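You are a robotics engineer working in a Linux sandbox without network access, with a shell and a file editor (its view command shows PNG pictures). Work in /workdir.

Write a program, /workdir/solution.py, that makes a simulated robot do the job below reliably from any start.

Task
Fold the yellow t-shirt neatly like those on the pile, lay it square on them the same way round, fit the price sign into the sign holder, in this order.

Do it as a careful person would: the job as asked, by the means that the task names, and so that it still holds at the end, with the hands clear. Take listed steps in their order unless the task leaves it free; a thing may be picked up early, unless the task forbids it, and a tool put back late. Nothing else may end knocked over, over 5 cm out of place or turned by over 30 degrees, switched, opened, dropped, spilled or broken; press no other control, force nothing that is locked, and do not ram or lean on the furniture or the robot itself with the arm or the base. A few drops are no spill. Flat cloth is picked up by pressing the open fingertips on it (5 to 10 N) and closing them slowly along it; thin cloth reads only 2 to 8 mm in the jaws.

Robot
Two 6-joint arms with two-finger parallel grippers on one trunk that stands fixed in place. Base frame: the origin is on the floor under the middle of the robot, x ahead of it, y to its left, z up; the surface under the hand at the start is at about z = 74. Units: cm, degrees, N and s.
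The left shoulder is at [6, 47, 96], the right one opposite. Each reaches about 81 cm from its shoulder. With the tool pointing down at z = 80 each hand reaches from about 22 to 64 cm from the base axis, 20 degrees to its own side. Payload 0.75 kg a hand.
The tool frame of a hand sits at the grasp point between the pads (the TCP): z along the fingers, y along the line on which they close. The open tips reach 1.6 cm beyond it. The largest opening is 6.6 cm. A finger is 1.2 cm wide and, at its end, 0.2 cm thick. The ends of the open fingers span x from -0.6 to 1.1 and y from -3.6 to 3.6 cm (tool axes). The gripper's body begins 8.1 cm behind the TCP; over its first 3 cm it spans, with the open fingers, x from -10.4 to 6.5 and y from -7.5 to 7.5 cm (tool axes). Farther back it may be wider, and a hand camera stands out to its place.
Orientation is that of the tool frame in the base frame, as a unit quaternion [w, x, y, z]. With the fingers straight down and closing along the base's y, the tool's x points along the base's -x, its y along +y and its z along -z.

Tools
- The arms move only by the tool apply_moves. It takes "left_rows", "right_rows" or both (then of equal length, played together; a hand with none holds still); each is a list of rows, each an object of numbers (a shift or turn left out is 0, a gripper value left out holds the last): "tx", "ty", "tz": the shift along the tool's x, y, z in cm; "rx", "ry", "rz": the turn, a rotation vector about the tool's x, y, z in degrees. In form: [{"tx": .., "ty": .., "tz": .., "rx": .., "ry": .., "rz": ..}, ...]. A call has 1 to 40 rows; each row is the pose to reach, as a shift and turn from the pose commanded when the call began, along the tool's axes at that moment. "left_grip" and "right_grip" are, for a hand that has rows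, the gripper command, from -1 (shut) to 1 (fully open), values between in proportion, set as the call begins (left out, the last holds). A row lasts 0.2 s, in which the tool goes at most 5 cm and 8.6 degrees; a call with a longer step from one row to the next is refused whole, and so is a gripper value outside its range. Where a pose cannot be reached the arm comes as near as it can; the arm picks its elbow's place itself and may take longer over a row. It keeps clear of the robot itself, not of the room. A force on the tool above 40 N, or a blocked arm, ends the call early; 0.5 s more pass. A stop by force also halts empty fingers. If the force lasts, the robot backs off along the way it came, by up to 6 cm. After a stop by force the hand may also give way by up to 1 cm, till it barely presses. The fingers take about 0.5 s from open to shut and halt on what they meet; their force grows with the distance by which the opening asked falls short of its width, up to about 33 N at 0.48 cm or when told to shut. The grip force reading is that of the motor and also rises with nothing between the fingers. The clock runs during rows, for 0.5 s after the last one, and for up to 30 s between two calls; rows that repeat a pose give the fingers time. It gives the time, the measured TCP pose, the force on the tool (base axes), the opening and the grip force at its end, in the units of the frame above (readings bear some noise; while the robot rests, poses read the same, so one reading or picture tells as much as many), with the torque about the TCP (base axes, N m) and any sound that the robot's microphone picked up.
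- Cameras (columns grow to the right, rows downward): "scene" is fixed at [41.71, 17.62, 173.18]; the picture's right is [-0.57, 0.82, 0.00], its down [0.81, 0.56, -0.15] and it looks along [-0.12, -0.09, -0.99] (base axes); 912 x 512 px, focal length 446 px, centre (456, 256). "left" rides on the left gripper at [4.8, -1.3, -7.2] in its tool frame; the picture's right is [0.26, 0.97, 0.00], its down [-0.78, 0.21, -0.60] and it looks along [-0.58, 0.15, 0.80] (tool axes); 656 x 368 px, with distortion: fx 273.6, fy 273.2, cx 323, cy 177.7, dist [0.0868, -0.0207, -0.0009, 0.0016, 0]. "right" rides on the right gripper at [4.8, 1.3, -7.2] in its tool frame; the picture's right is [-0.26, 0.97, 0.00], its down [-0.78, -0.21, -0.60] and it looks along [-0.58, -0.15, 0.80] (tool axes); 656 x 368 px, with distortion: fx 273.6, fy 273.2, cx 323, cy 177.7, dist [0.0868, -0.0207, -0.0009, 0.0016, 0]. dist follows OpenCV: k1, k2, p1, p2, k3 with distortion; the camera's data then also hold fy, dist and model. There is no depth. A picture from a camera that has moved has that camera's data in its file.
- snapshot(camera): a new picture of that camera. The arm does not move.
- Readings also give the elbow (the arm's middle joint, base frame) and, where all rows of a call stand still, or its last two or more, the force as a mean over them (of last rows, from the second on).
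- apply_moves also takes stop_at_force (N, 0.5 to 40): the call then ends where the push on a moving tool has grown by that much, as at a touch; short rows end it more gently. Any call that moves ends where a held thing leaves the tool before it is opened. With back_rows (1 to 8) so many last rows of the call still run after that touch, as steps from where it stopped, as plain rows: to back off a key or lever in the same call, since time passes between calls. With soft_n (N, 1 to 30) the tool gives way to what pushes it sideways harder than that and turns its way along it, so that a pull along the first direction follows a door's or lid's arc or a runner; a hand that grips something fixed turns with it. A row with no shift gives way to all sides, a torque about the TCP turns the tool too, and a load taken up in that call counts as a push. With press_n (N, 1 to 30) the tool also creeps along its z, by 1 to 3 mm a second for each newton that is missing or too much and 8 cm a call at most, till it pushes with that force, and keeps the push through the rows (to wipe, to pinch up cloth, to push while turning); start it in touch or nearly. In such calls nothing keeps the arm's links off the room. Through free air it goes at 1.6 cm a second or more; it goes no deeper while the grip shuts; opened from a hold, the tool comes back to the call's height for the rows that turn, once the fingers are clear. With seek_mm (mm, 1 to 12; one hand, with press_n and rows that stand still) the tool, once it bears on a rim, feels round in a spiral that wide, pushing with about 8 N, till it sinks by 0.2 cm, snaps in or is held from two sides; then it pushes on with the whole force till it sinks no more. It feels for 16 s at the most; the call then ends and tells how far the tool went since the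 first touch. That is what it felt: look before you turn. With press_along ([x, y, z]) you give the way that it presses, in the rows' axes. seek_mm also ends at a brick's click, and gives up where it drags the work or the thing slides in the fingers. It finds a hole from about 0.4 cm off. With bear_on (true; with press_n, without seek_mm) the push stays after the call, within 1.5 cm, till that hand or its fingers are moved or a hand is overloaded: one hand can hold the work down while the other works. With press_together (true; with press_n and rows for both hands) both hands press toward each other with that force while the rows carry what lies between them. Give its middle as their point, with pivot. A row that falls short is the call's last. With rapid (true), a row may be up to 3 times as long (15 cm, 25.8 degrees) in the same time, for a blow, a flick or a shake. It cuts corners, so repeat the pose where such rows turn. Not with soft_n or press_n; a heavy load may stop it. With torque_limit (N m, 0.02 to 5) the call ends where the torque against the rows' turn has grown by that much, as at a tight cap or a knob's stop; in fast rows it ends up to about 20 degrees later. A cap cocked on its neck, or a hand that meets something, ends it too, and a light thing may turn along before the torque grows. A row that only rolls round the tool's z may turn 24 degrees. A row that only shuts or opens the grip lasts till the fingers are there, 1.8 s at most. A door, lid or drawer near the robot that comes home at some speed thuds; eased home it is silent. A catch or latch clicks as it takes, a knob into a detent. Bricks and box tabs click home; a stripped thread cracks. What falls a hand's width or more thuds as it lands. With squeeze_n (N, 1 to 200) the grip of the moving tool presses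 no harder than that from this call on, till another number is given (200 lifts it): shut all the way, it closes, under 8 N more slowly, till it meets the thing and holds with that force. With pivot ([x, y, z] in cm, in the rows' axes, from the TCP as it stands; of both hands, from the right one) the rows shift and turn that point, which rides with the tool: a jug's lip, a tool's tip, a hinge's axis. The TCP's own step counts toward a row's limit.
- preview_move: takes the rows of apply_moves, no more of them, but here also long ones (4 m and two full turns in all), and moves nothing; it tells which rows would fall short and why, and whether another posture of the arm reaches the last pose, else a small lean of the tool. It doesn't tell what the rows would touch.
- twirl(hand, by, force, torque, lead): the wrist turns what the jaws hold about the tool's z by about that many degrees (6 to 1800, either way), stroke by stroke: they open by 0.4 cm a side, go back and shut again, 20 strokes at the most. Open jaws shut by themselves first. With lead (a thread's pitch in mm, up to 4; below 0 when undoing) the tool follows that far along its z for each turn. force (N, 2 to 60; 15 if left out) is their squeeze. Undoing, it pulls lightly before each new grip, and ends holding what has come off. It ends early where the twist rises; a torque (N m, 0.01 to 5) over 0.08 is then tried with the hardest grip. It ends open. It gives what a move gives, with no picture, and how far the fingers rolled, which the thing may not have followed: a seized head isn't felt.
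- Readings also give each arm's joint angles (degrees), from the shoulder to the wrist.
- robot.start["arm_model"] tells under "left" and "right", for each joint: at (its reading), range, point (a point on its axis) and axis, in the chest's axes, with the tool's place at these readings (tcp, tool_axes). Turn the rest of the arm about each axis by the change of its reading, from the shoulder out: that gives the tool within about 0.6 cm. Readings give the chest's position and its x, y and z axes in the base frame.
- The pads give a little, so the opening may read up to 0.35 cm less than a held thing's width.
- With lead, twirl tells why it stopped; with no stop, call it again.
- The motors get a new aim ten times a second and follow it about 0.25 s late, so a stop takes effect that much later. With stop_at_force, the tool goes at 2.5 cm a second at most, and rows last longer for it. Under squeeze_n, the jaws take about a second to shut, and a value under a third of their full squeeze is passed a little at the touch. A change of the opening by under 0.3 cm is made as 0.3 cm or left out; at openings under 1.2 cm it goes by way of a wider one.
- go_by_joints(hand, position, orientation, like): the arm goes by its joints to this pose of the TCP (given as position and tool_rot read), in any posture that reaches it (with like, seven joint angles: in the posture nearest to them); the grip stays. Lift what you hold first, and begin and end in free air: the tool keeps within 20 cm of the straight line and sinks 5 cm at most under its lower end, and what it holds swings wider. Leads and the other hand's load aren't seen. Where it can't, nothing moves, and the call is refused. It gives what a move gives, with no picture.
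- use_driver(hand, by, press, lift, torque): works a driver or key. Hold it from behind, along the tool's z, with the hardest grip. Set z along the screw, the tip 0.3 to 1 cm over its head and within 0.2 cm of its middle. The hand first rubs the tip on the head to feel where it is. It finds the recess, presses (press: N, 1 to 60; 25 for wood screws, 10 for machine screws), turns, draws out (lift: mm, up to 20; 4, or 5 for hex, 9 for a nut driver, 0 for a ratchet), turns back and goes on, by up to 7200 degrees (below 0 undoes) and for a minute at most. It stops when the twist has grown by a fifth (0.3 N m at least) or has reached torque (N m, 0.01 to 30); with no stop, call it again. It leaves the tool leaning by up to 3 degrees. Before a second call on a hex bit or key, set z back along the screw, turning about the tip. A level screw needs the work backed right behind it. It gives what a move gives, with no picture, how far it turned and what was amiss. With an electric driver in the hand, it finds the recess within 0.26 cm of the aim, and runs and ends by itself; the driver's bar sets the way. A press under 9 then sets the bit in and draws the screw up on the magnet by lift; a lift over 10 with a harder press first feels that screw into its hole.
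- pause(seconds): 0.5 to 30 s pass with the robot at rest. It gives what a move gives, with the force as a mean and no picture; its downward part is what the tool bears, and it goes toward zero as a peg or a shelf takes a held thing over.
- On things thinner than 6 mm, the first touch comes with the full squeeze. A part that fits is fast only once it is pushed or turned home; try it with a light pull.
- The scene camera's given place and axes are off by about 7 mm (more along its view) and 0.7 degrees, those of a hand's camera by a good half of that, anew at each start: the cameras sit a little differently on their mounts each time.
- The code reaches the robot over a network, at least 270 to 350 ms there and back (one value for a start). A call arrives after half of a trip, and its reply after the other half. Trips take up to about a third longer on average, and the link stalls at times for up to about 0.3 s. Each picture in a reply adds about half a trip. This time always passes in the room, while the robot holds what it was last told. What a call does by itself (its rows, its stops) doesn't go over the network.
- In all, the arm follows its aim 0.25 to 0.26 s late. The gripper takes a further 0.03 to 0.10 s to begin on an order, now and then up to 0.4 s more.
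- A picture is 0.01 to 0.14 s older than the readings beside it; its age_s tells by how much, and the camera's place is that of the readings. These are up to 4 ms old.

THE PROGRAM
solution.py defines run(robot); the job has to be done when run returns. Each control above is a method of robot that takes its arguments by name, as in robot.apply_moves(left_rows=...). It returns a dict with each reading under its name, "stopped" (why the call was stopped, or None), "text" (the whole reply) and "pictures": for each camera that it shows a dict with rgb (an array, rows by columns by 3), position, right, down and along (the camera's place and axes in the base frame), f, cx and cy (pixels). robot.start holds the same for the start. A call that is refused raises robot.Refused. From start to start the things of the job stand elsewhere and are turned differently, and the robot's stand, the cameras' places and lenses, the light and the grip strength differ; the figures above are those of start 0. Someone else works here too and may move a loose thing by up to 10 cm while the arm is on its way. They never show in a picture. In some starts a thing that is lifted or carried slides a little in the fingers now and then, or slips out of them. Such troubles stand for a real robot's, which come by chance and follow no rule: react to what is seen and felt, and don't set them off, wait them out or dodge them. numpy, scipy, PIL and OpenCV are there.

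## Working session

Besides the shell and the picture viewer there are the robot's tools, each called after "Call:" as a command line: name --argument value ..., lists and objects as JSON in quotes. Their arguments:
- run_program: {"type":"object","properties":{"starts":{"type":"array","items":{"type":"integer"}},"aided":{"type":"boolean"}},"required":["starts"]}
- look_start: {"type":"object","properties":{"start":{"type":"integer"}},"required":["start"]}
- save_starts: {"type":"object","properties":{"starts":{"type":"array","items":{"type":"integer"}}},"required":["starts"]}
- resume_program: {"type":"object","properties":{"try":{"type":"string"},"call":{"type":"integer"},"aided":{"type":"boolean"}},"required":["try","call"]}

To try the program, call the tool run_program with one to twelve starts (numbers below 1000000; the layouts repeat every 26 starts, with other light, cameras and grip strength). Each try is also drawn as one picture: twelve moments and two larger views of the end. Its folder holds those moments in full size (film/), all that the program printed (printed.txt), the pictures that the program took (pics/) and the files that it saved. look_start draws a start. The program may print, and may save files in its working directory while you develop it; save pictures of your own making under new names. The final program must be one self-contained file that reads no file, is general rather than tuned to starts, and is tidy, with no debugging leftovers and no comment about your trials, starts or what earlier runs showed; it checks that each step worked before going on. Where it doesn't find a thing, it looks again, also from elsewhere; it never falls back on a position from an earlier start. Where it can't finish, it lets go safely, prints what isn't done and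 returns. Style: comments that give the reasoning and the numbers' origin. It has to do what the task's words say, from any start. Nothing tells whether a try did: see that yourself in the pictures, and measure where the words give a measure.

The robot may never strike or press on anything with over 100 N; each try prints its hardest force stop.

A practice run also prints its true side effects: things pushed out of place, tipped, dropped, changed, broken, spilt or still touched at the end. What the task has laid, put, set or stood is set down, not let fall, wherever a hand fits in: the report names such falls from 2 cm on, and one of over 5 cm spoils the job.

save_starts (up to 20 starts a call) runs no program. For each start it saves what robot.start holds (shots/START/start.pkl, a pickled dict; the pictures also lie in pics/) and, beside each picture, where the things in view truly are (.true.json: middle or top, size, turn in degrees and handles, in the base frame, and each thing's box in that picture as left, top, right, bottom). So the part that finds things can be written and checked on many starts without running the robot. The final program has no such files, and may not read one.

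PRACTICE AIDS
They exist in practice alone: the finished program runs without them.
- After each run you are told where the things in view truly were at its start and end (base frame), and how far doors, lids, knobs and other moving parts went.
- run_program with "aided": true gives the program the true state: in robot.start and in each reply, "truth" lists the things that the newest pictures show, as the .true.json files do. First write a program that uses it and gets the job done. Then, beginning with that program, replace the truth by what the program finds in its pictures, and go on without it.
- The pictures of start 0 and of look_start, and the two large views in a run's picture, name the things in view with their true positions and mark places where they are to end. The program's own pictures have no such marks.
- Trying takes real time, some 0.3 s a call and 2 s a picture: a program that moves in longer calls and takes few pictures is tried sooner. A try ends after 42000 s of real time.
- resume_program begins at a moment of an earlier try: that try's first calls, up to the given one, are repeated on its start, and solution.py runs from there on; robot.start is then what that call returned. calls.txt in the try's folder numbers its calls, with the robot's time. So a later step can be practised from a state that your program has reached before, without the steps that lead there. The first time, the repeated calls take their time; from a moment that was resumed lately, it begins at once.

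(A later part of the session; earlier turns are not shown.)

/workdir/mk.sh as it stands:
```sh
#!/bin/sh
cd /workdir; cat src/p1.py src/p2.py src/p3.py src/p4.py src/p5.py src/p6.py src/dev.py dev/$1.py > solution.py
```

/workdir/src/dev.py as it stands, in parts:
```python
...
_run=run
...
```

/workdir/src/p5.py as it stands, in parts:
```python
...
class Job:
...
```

View /workdir/view/a.jpg

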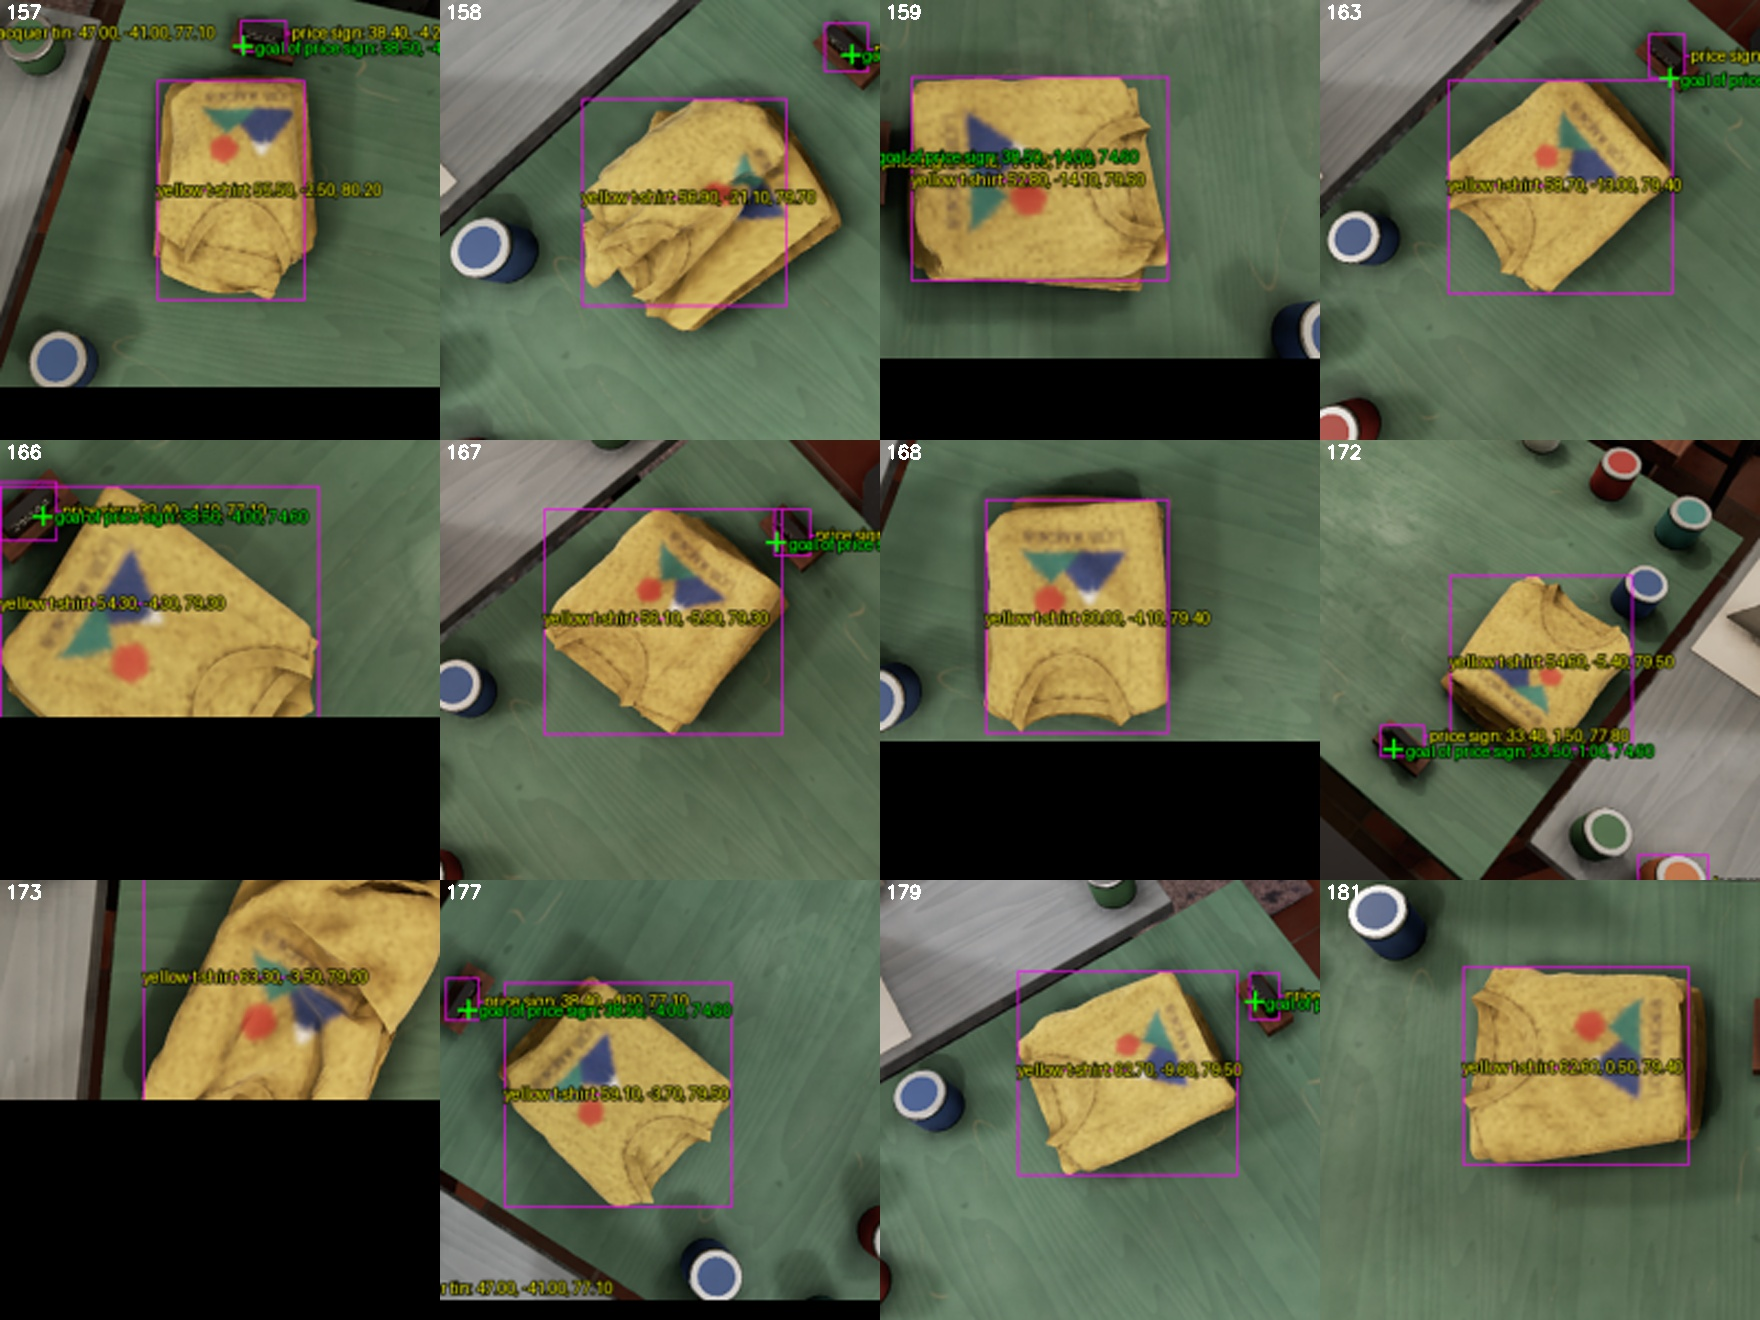

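View /workdir/runs/041_start158/film.png

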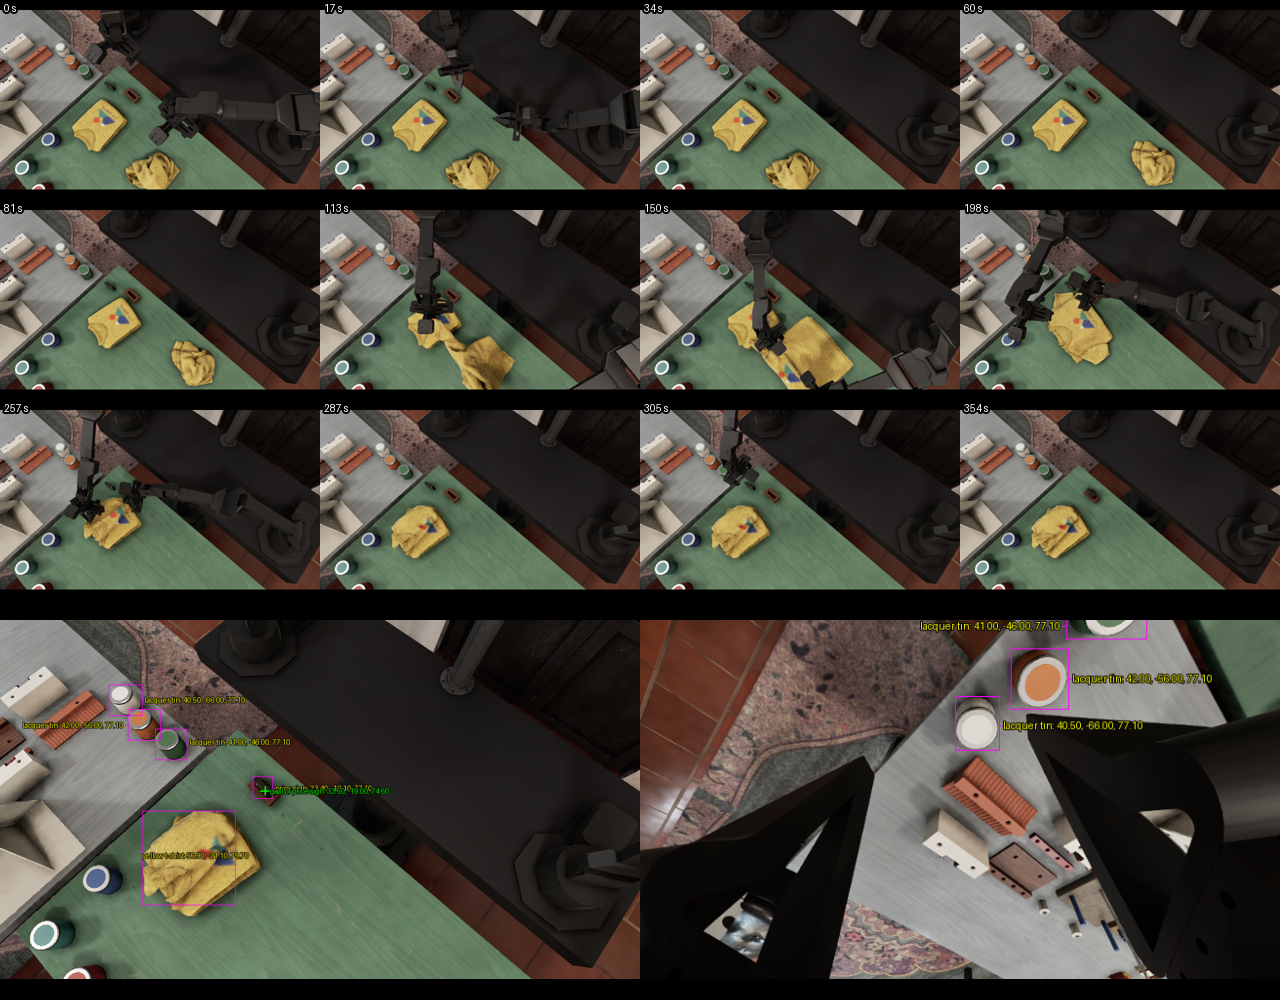

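View /workdir/runs/041_start173/film.png

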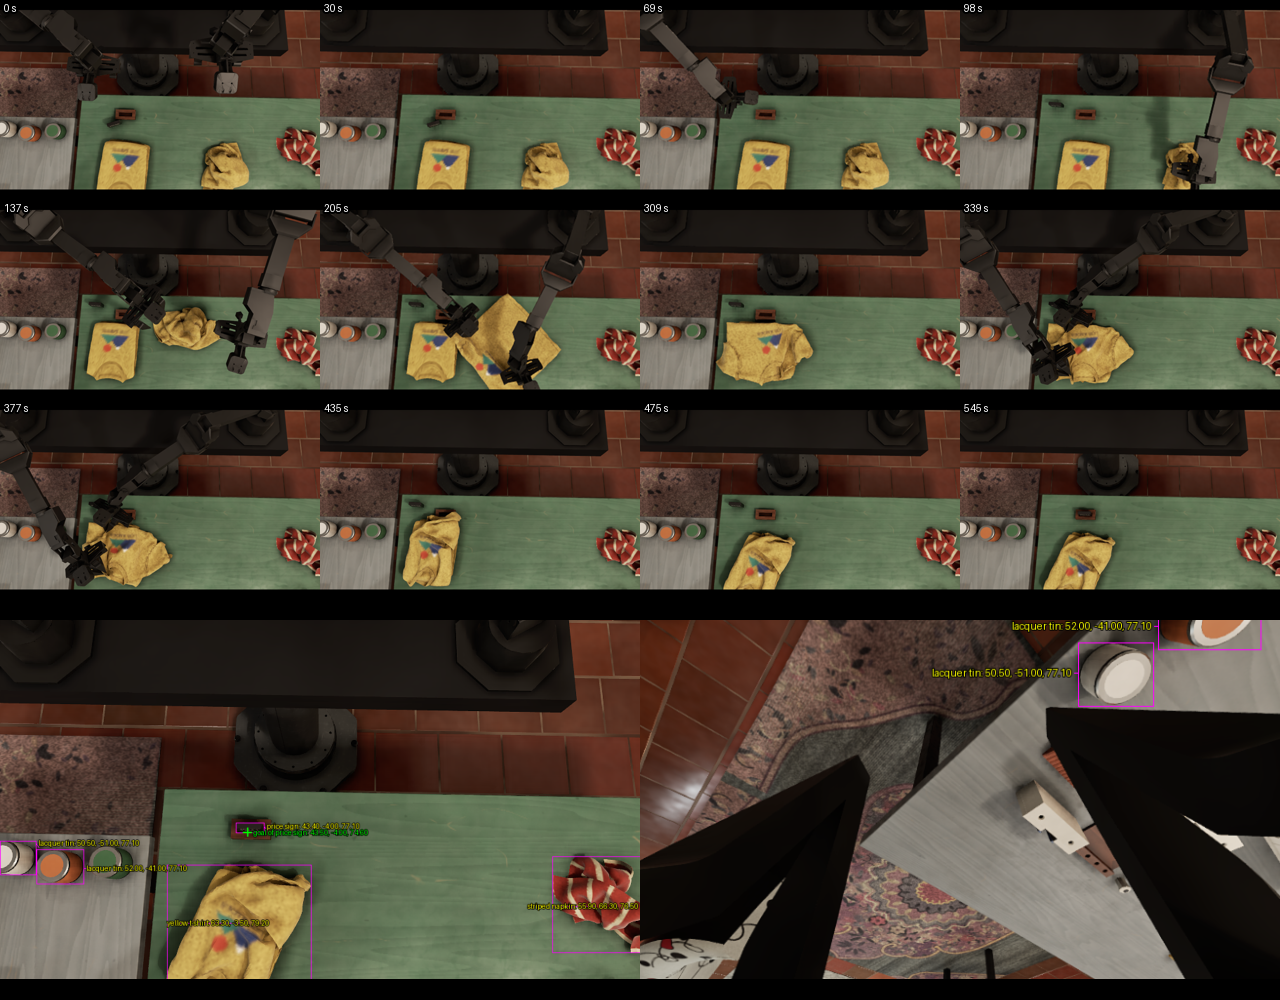

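View /workdir/runs/041_start172/film.png

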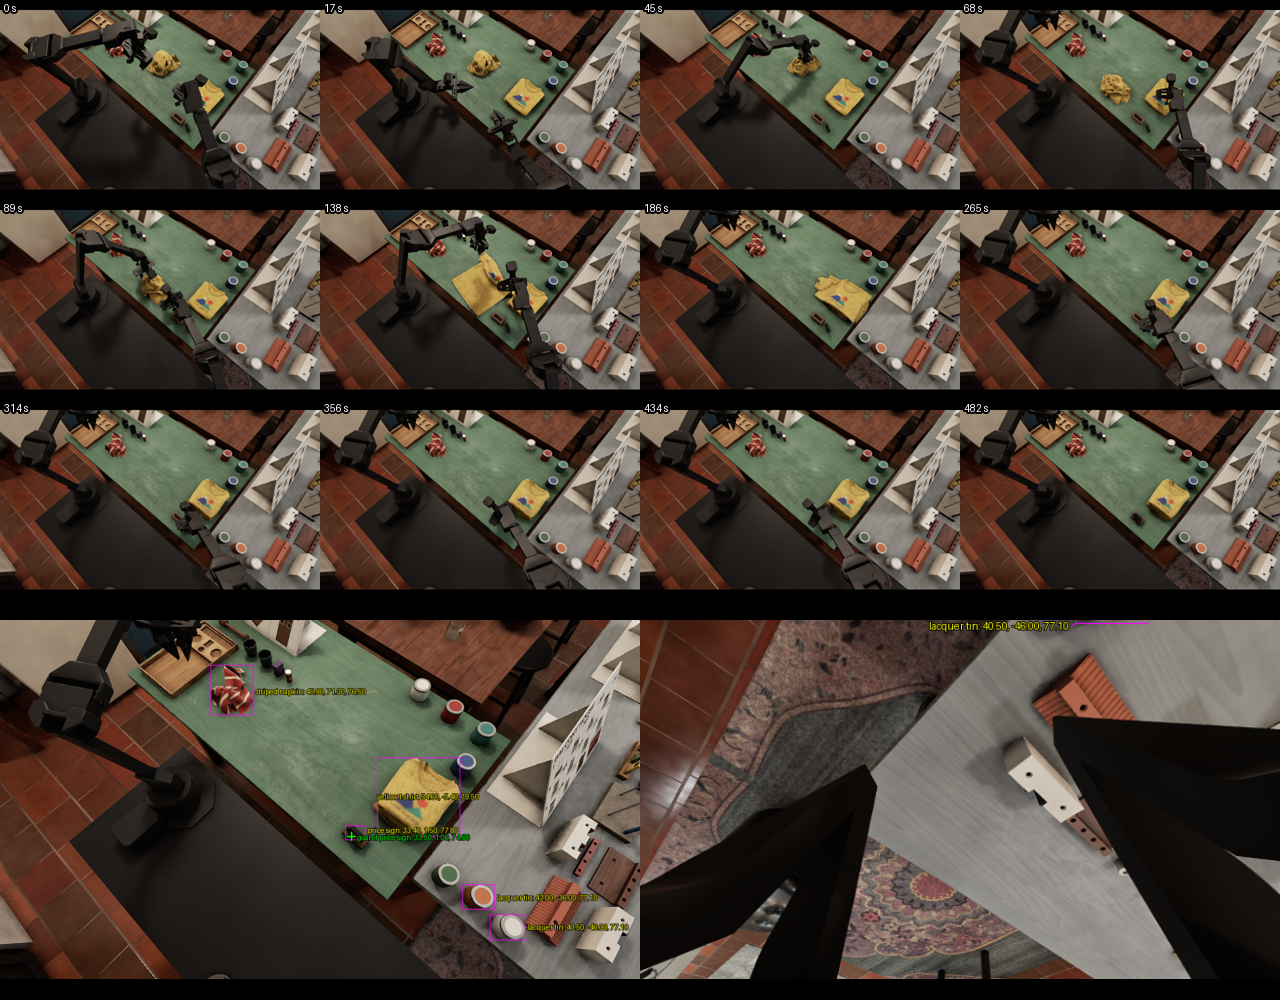

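View /workdir/runs/041_start181/film.png

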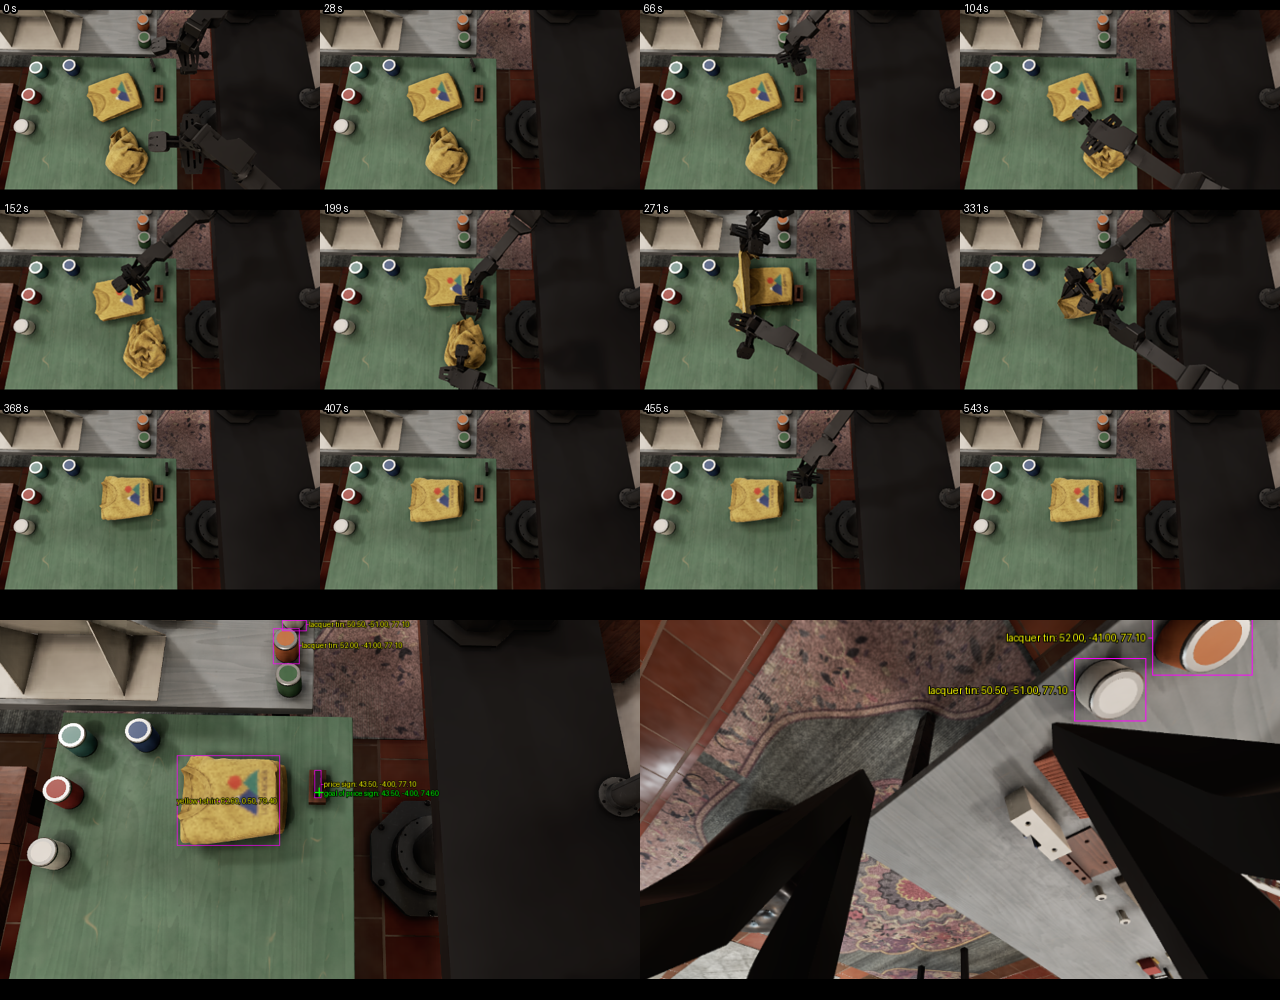

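Call:
save_starts --starts '[157,158,172,173,181]'

```text
shots/157: start.pkl, pics/000_scene.true.json, pics/000_right.true.json, pics/000_left.true.json
shots/158: start.pkl, pics/000_scene.true.json, pics/000_right.true.json, pics/000_left.true.json
shots/172: start.pkl, pics/000_scene.true.json, pics/000_right.true.json, pics/000_left.true.json
shots/173: start.pkl, pics/000_scene.true.json, pics/000_right.true.json, pics/000_left.true.json
shots/181: start.pkl, pics/000_scene.true.json, pics/000_right.true.json, pics/000_left.true.json
```

```bash
cd /workdir; cat dev/mock.py; cat src/p4.py
```

```text
"""kinematic dry run of solution.py: catches code errors and over-long rows"""
import sys,os,json,pickle,runpy,copy,numpy as np
from scipy.spatial.transform import Rotation as Rot
class Refused(Exception): pass
class Mock:
    Refused=Refused
    def __init__(s,n):
        s.start=pickle.load(open(f'/workdir/shots/{n}/start.pkl','rb')); T={}
        for c in ('scene','left','right'):
            for t in json.load(open(f'/workdir/shots/{n}/pics/000_{c}.true.json'))['things']: T[(t['name'],str(t.get('centre')))]=t
        import glob; sys.path.insert(0,'/workdir/dev'); from tops import load
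        for d in sorted(glob.glob(f'/workdir/runs/0[2-9][0-9]_start{n}')):
            F=sorted(glob.glob(d+'/pics/*_scene.png'))
            if int(d.split('/')[-1][:3]) in (23,24,25,26) and len(F)>1: s.start['pictures']['scene']=load(F[1])
        s.start['truth']=list(T.values()); s.st={k:v for k,v in s.start.items() if k not in('pictures','arm_model')}; s.st['text']=''
    def apply_moves(s,**k):
        st=s.st=dict(s.st); f=3 if k.get('rapid') else 1; L=set()
        for h in('left','right'):
            if h+'_rows' not in k: continue
            rows=k[h+'_rows']; assert 1<=len(rows)<=40; L.add(len(rows))
            q=st[h+'_tool_rot']; R=Rot.from_quat([*q[1:],q[0]]); t0=np.zeros(3); r0=Rot.identity()
            for r in rows:
                t=np.array([r.get(a,0) for a in('tx','ty','tz')]); rr=Rot.from_rotvec([r.get(a,0) for a in('rx','ry','rz')],degrees=True)
                assert np.linalg.norm(t-t0)<=5*f+1e-3,('step',h,t-t0); assert np.degrees((r0.inv()*rr).magnitude())<=8.6*f+1e-3,('turn',h,np.degrees((r0.inv()*rr).magnitude()))
                t0,r0=t,rr
            st[h+'_position']=np.round(np.array(st[h+'_position'])+R.apply(t0),2).tolist(); q=(R*r0).as_quat(); st[h+'_tool_rot']=[q[3],*q[:3]]
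            if h+'_grip' in k: assert -1<=k[h+'_grip']<=1; st[h+'_opening']=round(max(.8,(k[h+'_grip']+1)*3.3),2); st[h+'_grip_force']=20*(k[h+'_grip']<-.99)
        assert len(L)==1; st['clock']=round(st['clock']+L.pop()*.2+.9,1)
        return dict(st,pictures={})
    def snapshot(s,camera): return dict(s.st,pictures={camera:s.start['pictures'][camera]})
    def go_by_joints(s,hand,position,orientation,like):
        s.st=dict(s.st); s.st[hand+'_position']=position; s.st[hand+'_tool_rot']=orientation; return dict(s.st,pictures={})
    def pause(s,seconds): return dict(s.st,pictures={})
def patch(G):
    Job,Place,fp=G['Job'],G['Place'],G['find_pile']
    G['find_flat']=lambda v,g:g; G['find_doubled']=lambda v,g:g
    G['find_pile']=lambda v,near=None: near or fp(v); G['Likeness'].find=lambda s,v,near: near; G['fit_closely']=lambda v,p,*l:(p,l[0])
    sh,fs=Job.slide_heap,Job.find_shirt
    def slide(s,m,sp,goal):
        cloth=s.find_shirt(); sh(s,m,sp,goal); r,l=sp['right'],sp['left']; s.fake=goal+Rot.from_euler('z',-100-G['heading_of'](r-l),degrees=True).apply(cloth-r)
    def find(s):
        if hasattr(s,'fake'): s.look_again(); return s.fake
        s.look_again(); return G['loose_cloth'](s.last_view,s.home)
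    Job.slide_heap,Job.find_shirt=slide,find; Job.calibrate=lambda s:None; Job.disturbed=lambda s:False
if __name__=='__main__':
    os.makedirs('/tmp/mock',exist_ok=True); os.chdir('/tmp/mock')
    for n in sys.argv[1:]:
        m=Mock(int(n)); G={}; exec(compile(open('/workdir/solution.py').read(),'solution.py','exec'),G); patch(G); G['run'](m)
        print(n,'ok',m.st['clock'],[l.strip() for l in open('log.txt') if 'REACH' in l or 'Error' in l or 'GAP' in l] if os.path.exists('log.txt') else '')


# ---------------------------------------------------------------- planning

RUN_UP = 2.8                    # a push starts this far from the pile, clear of the shirt's edge


def offsets(heading, aheads, lefts):
    """Offsets in a thing's frame as an array that can be added to many origins at once."""
    points = [way(heading) * ahead + way(heading + 90) * left for ahead in aheads for left in lefts]
    return np.reshape(points, (len(points), -1, 3))


def rotated(points, headings):
    return way(headings) * points[..., :1] + way(headings + 90) * points[..., 1:2]


def follow(pile, contacts, shifts, inertia):
    """The pile's origins and headings at five stages, as a point of it is moved by each shift.

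    Moved off its middle it swings round; inertia (cm2) tells how little, as measured.
    """
    headings, stages = np.full(len(shifts), pile.heading), []
    for share in np.linspace(0.2, 1, 5):
        levers = rotated(contacts, headings)
        headings = headings + np.degrees(np.cross(levers, shifts / 5)[:, 2] / (inertia + np.sum(levers ** 2, 1)))
        stages.append((pile.to_base(contacts) + shifts * share - rotated(contacts, headings), headings))
    return stages


class Stroke(NamedTuple):
    """A straight move of one hand that takes the pile along, to that place."""
    hand: str
    start: np.ndarray
    shift: np.ndarray
    heading: float
    pile: Place


class Room:
    """The table and what stands on it: tells where the shirt can be laid and pinched."""
    GRID = np.stack(np.meshgrid(np.arange(20.0, 72), np.arange(-25.0, 52), 0.0, indexing="ij"), -1).reshape(-1, 3)

    def __init__(self, view, holder, sign, pile):
        self.holder, self.sign, self.pile = holder, sign, pile
        table = table_top(view)
        self.edge = Chart.POINTS[table][:, 0].min()
        self.unseen = ~view.sees(Chart.POINTS + UP * TABLE)
        self.off_table = ~table & ~self.unseen
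        cloth = ndimage.binary_dilation(ndimage.binary_fill_holes(Chart.of(view, "cloth", TABLE) > 0.5), iterations=8)
        clutter = table & ~cloth & (Chart.of(view, "table", TABLE) < 0.3) & (self.to_pile(Chart.POINTS) > 2)
        clutter &= (self.to_holder(Chart.POINTS) > 3) & (self.to_sign(Chart.POINTS) > 4)
        clutter = ndimage.binary_opening(clutter, iterations=5)
        self.gaps = ndimage.distance_transform_edt(~clutter) * Chart.STEP if clutter.any() else np.full(table.shape, 99.0)

    def with_things(self, **places):
        room = copy.copy(self)
        vars(room).update(places)
        return room

    def to_pile(self, points):
        return self.pile.outside(points, PILE_LONG, PILE_WIDE)

    def to_holder(self, points):
        return self.holder.outside(points, HOLDER_LONG, HOLDER_WIDE)

    def to_sign(self, points):
        return np.linalg.norm((points - self.sign.origin)[..., :2], axis=-1) - SIGN_WIDE / 2

    def to_clutter(self, points):
        return Chart.read(self.gaps, points)

    def height(self, points, margin=0.0):
        """The top of whatever is at these points, or within the margin of them."""
        return np.select([self.to_clutter(points) <= margin, self.to_sign(points) < margin,
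                          self.to_pile(points) < margin, self.to_holder(points) < margin],
                         [TABLE + 10, TABLE + SIGN_HIGH, PILE_TOP, HOLDER_TOP], TABLE)

    def pinch_room(self, hand, points):
        """The room to spare (cm) for a pinch at these points; below 0 there is none."""
        surface = np.where(self.to_pile(points) < 0, PILE_TOP, TABLE)
        out = distance(hand, points)
        back = (SHOULDER[hand] - points) * vec(1, 1, 0) / out[..., None]
        best = -9.0
        for tilt in (0, 20, 30, 40, 47):
            sin, cos = np.sin(np.radians(tilt)), np.cos(np.radians(tilt))
            z = surface + TIP * cos + 0.5 * sin
            spare = reach(z, tilt) + TIP * sin - out - 1.3
            for behind in (8.1, 11.1):            # the gripper's body, 6.5 cm deep, must clear things
                under = points + back * ((behind + TIP) * sin + 6.5 * cos)
                spare = np.where(z + behind * cos - 6.5 * sin < self.height(under, 2.5) + 1, -9, spare)
            best = np.maximum(best, spare)
        return np.minimum.reduce([best, np.abs(self.to_pile(points)) - 3.5, self.to_holder(points) - 4.5,
                                  self.to_sign(points) - 8, self.to_clutter(points) - 6,
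                                  points[..., 0] - self.edge - 3, out - 24])

    def heap_place(self):
        """Where the heap's right sleeve should be pinched, with the heap to the left of it."""
        body = self.GRID + offsets(0, (-7, 7), (7, 14, 21))
        spare = np.minimum.reduce([self.pinch_room("right", self.GRID), self.pinch_room("left", self.GRID + way(80) * 21),
                                   self.to_pile(self.GRID) - 3.5, self.to_pile(body).min(0),
                                   self.to_holder(body).min(0), body[..., 0].min(0) - self.edge])
        cost = np.linalg.norm(self.GRID - vec(self.edge + 12, 14, 0), axis=1) - 5 * np.minimum(spare, 3)
        return self.GRID[(cost + 30 * Chart.read(self.unseen, body).mean(0)).argmin()]

    def flat_place(self):
        """The cost of the best place for the spread shirt, and that place: the middle of its hem."""
        right_room = np.minimum(self.pinch_room("right", self.GRID), self.to_pile(self.GRID) - 3.5)
        seams, right_room, options = self.GRID[right_room > -2], right_room[right_room > -2], []
        for heading in range(-75, 21, 5):
            u, v = way(heading), way(heading + 90)
            hem = seams + v * SEAM - u * HALF
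            hands = hem + u * SPREAD_FROM[0] + v * SPREAD_FROM[1]
            body = hem + offsets(heading, (0, 7, 14, 22), (-16, -8, 0, 8, 16))
            overhang = self.edge - body[..., 0].min(0)
            spare = np.minimum.reduce([
                right_room, self.pinch_room("left", seams + 2 * SEAM * v), self.to_pile(body).min(0) - 1,
                self.to_holder(body).min(0) - 1, 8 - overhang, hem[:, 0] - self.edge - 3, body[..., 0].min(0) - 22,
                self.to_clutter(hem + offsets(heading, (0, 16, 32), (-20, 0, 20))).min(0) - 2,
                self.to_sign(hands + offsets(heading, (22, 31), (-SLEEVE, -10, 0))).min(0) - 7,
                reach(108) - 1 - distance("right", hands - 3 * u - SLEEVE * v),
                reach(82) - distance("left", hands + 30 * u + SLEEVE * v)])
            cost = (-3 * np.minimum(spare, 2.5) - 10 * np.minimum(spare, 0) + 0.5 * np.maximum(overhang, 0) + 3 * np.maximum(overhang - 3, 0)
                    + 6 * Chart.read(self.unseen, body).mean(0) + abs(heading) / 30)
            options.append((cost.min(), heading, Place(hem[cost.argmin()], heading)))
        return min(options)[::2]

    def doubled_cost(self):
        """How near the doubled shirt comes to other things as it is laid on the pile."""
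        swept = Place(self.pile(*DOUBLED), self.pile.heading).to_base(combinations((-2, 8, 16, 24), range(-24, 25, 4), [0]))
        return 3 * max(3 - self.to_sign(swept).min(), 0) + max(1 - self.to_clutter(swept).min(), 0)

    @staticmethod
    def lay_cost(origins, headings):
        """How ill the hands would reach a pile at these places, to lay the shirt on it."""
        def spare(hand, ahead, left, longest):
            return longest - distance(hand, origins + rotated(vec(DOUBLED[0] + ahead, left), headings))

        spares = [spare("left", TRAIL, DOUBLED[1] + SEAM, reach(101)), spare("right", TRAIL, DOUBLED[1] - SEAM, reach(104))]
        for hand, along in (("right", FAR_PINCH), ("left", NEAR_PINCH)):
            spares += [spare(hand, along, -6.5, reach(83, 55)), spare(hand, along, 9.6, reach(94)), spare(hand, along, -6, reach(115))]
        # An arm that comes along the crease is in the other hand's way.
        crossing = bearing("right", origins + rotated(vec(6, -CREASE), headings)) - headings
        least = np.minimum.reduce(spares)
        return np.maximum(1.5 - least, 0) + 6 * np.maximum(-least, 0) + np.maximum(22 - crossing, 0) ** 2 / 20

    def keeps_clear(self, stages):
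        """Whether the pile passes these stages without meeting anything or leaving the table."""
        def gaps(origins, headings):
            rim = origins + np.vstack([offsets(headings, np.linspace(-11.4, 11.4, 9), (-9.4, 9.4)),
                                       offsets(headings, (-11.4, 11.4), np.linspace(-7, 7, 7))])
            return np.minimum.reduce([self.to_holder(rim), self.to_sign(rim) - 2, self.to_clutter(rim) - 1]).min(0)

        least = min(0.6, gaps(self.pile.origin, self.pile.heading)[0])
        origins, headings = stages[-1]
        on_table = ~Chart.read(self.off_table, origins + offsets(headings, (-8, 8), (-6, 6))).any(0)
        return on_table & np.all([gaps(*stage) >= least for stage in stages], 0)

    def push_home(self, home):
        """The push on a side of the pile that brings it nearest to its home, or None.

        The fingers slide along a side with little friction, so pushes are square to it and short.
        """
        normals, asides, lengths = combinations((0, -90, 90), np.arange(-7, 7.1, 1), range(2, 8)).T
        inward, levers = self.pile.heading + normals, way(normals + 90) * asides[:, None]
        starts = self.pile.to_base(levers - way(normals) * vec(PILE_LONG, PILE_WIDE, 0) / 2)
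        shifts = way(inward) * lengths[:, None]
        stages = follow(self.pile, levers, shifts, 75)
        origins, headings = stages[-1]
        misses = np.hypot(np.linalg.norm(origins - home.origin, axis=1), wrap(headings - home.heading) / 6)
        free, options = self.keeps_clear(stages), []
        for hand in HANDS:
            # The gripper's body clears the packet if it points at the side to within 35 degrees.
            tool = inward + np.clip(wrap(bearing(hand, starts) - inward), -35, 35)
            behind = starts - RUN_UP * way(inward) - way(tool) * vec(0, 2, 5, 9)[:, None, None]
            good = free & (distance(hand, starts + shifts - 15 * way(tool)) < 57.5) & (np.abs(wrap(tool - bearing(hand, starts))) < 45)
            good &= (self.to_holder(behind[:2]).min(0) > 1.8) & (self.to_sign(behind).min(0) > 5) & (self.to_clutter(behind).min(0) > 6)
            cost = np.where(good, misses + np.abs(asides) / 10, np.inf)
            k = cost.argmin()
            options.append((cost[k], Stroke(hand, starts[k], shifts[k], tool[k], Place(origins[k], headings[k]))))
        cost, stroke = min(options, key=lambda option: option[0])
        return stroke if cost < np.hypot(*home.gap(self.pile) / vec(1, 6)) - 0.3 else None

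    def return_cost(self, home):
        """Grows with the number of pushes that take the pile home from here."""
        room = self
        for count in range(5):
            if home.near(room.pile, *MAY_STAY):
                return 1.2 * count
            stroke = room.push_home(home)
            if stroke is None:
                break
            room = room.with_things(pile=stroke.pile)
        return 8 if home.near(room.pile, 4.2, 25) else 30

    def cost(self, home):
        """How hard the job is with the pile where it stands."""
        return self.lay_cost(self.pile.origin, self.pile.heading) + self.flat_place()[0] + self.doubled_cost() + self.return_cost(home)

    def plan(self, home, drags=2):
        """The cost of the best plan with up to so many drags of the pile, and its first drag or None."""
        table = combinations(range(-6, 7, 3), (-5, -2.5, 0, 2.5, 5), [0], np.arange(-18, 5, 1.5), np.arange(-21, 19, 1.5), [0])
        contacts, shifts = table[:, :3], table[:, 3:]
        stages, starts = follow(self.pile, contacts, shifts, 144), self.pile.to_base(contacts)
        origins, headings = stages[-1]
        outs = np.array([np.maximum(distance(hand, starts), distance(hand, starts + shifts)) for hand in HANDS])
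        away = np.maximum(np.linalg.norm(origins - home.origin, axis=1) / MAY_STAY[0], np.abs(wrap(headings - home.heading)) / MAY_STAY[1])
        effort = (2 + 0.2 * np.linalg.norm(shifts, axis=1) + 0.15 * np.linalg.norm(contacts, axis=1) + 1.5 * (away > 0.85)
                  + 2 * np.maximum(outs.min(0) - 72, 0) + 99 * (outs.min(0) > reach(PILE_TOP + TIP, 47) + 0.3) + 99 * ~self.keeps_clear(stages))
        costs, strokes = effort + self.lay_cost(origins, headings), []
        for _ in range(6):
            k = costs.argmin()
            hand = HANDS[outs[:, k].argmin()]
            strokes.append((effort[k], Stroke(hand, starts[k], shifts[k], bearing(hand, starts[k]), Place(origins[k], headings[k]))))
            costs[np.linalg.norm(origins - origins[k], axis=1) < 3] = np.inf
        plans = [(self.cost(home), None)] + [(cost + self.with_things(pile=stroke.pile).cost(home), stroke) for cost, stroke in strokes]
        if drags > 1 and min(plan[0] for plan in plans) > 12:
            plans += [(cost + self.with_things(pile=stroke.pile).plan(home, 1)[0], stroke) for cost, stroke in strokes]
        return min(plans, key=lambda plan: plan[0])

    def ease(self, pose):
        """The room to spare (cm; 10 degrees count as 1) for the right hand in a pose near the table."""
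        point, turn = pose
        spare, bend = posture("right", point, turn)
        body = point + turn.apply(combinations((-10.4, -2, 6.5), (-7.5, 0, 7.5), [-8.1]))
        tops = np.where(self.to_pile(body) < 1, STACK_TOP, self.with_things(sign=self.pile).height(body, 1))
        twist = wrap(heading_of(turn.apply([0, 1, 0])) - 90 - bearing("right", point))
        return min(spare - 0.5, (bend - 20) / 10, (114 - bend) / 10, (160 - abs(twist)) / 10,
                   distance("right", point - HAND * turn.apply(UP)) - 22, (body[:, 2] - tops).min() - 0.5)

    def sign_aside(self):
        """A place for the sign that is out of the way: at the table's edge, to the holder's right."""
        return Place(vec(self.edge + 4.5, self.holder.origin[1] - 12, 0), self.holder.heading)
```

```bash
cd /workdir; cat > dev/e31.py <<'EOF'

Job.inspect=lambda s:None
Job.peek=lambda s:None
def main(robot): _run(robot)
EOF
./mk.sh e31; for n in 158 157 173; do rm -f /tmp/mock/log.txt; python3 dev/mock.py $n | tail -1; cp /tmp/mock/log.txt /tmp/m$n.txt; done; grep -n "HELD AT" -A14 /tmp/m158.txt | cut -c1-260; grep "PLAN" /tmp/m158.txt | cut -c1-260; grep -h "GAP" runs/040*/log.txt | awk '{print $3}' | sort -n | head -5
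```

```text
158 ok 538.5 ['GAP 30 0.7 6 10', 'GAP 31 0.8 0 3', 'GAP 32 0.8 0 5', 'GAP 33 0.8 0 1', 'GAP 34 0.8 0 1', 'GAP 35 0.8 0 5', 'GAP 36 0.8 0 1', 'GAP 37 0.8 0 1', 'REACH 126 left -1.5', 'REACH 127 left -1.5', 'REACH 128 left -0.2']
157 ok 497.3 ['GAP 104 -0.7 6 7', 'GAP 105 0.1 0 13', 'REACH 119 left -1.3', 'REACH 120 left -1.3', 'REACH 121 left -0.5']
173 ok 500.9 ['REACH 95 right -2.0', 'REACH 95 left -1.7', 'REACH 96 right -2.0', 'REACH 97 right -2.0', 'REACH 98 right -2.1', 'REACH 99 left -1.7', 'REACH 100 left -1.7', 'REACH 101 left -1.7', 'REACH 102 right -0.9', 'REACH 104 left -1.8', 'REACH 105 left -2.7', 'REACH 106 left -3.1', 'REACH 107 left -3.3', 'REACH 108 left -2.1', 'REACH 115 left -1.8', 'REACH 116 left -3.7', 'REACH 117 left -3.7', 'REACH 118 left -3.7', 'REACH 119 left -5.5', 'REACH 120 left -5.5', 'REACH 121 left -4.5', 'REACH 122 left -2.6']
118:HELD AT [ 2.   -8.1  78.87] [19.82 -8.12 78.79] [-9.2  -4.7  78.87] [ 8.62 -4.72 78.79] {'right': np.float64(36.020336323533144), 'left': np.float64(-35.85217602961695)}
119-[84 carry t=132.7 w=21] r [ 57.7 -15.4  90.1] e[-0.  0.  0.] F[ 0 -1  1] o0.8 g20 q[83  0 96 49] 
120-  snap 85 scene ('own', [[45.9, 12.1, 74.2], [52.5, 14.8, 74.2], [60.0, 5.0, 74.1], [47.2, 21.2, 74.1]], [61.9, 13.2, 74.5], 84.4) ([55.6, -19.7], 2.0) ([55.5, -19.4], -1.0)
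121-HEM 60.81 0.0 0.8 [-2.  -0.1 10. ]
122-[86 carry t=134.8 w=21] r [ 59.7 -15.3  80.7] e[0. 0. 0.] F[ 0 -1  1] o0.8 g20 q[83  0 96 49] 
123-[87 take_crease t=135.9 w=21] r [ 59.7 -15.3  80.7] e[0. 0. 0.] F[ 0 -1  1] o5.4 g0 q[83  0 96 49] 
124-[88 pinch t=137.6 w=21] r [ 60.2 -15.8  82.5] e[-0.  0.  0.] F[ 0 -1  1] o5.4 g0 q[83  0 96 49] 
125-[89 pinch t=139.1 w=21] r [ 60.2 -15.8  80.4] e[-0.  0.  0.] F[ 0 -1  1] o5.4 g0 q[83  0 96 49] 
126-[90 pinch t=141.0 w=21] r [ 60.2 -15.8  80.4] e[-0.  0.  0.] F[ 0 -1  1] o5.4 g0 q[83  0 96 49] 
127-[91 pinch t=142.1 w=21] r [ 60.2 -15.8  80.4] e[0. 0. 0.] F[ 0 -1  1] o1.3 g0 q[83  0 96 49] 
128-[92 shut_on_cloth t=143.2 w=21] r [ 60.2 -15.8  80.1] e[0. 0. 0.] F[ 0 -1  1] o0.8 g20 q[83  0 96 49] 
129-GRIP right [(0.8, 20)]
130-[93 carry t=145.3 w=21] r [ 58.2 -15.9  90.1] e[-0.  0.  0.] F[ 0 -1  1] o0.8 g20 q[83  0 96 49] 
131-  snap 94 scene ('own', [[45.9, 12.1, 74.2], [52.5, 14.8, 74.2], [60.0, 5.0, 74.1], [47.2, 21.2, 74.1]], [61.9, 13.2, 74.5], 84.4) ([55.6, -19.7], 2.0) ([55.5, -19.4], -1.0)
132-HEM 60.81 0.0 0.8 [-2.  -0.1 10. ]
PLAN 13.91 Stroke(hand='right', start=array([ 55.96438735, -19.3883757 ,   0.        ]), shift=array([-4.5,  9. ,  0. ]), heading=np.float64(28.926185164401303), pile=(51.5 -10.4 h3.0))
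FLAT PLAN (31.8 17.1 h0.0)
DOUBLED PLAN (40.1 -7.6 h3.0) (51.5 -10.4 h3.0)
-1.5
-1.2
-1.1
-1.1
-1.1
```

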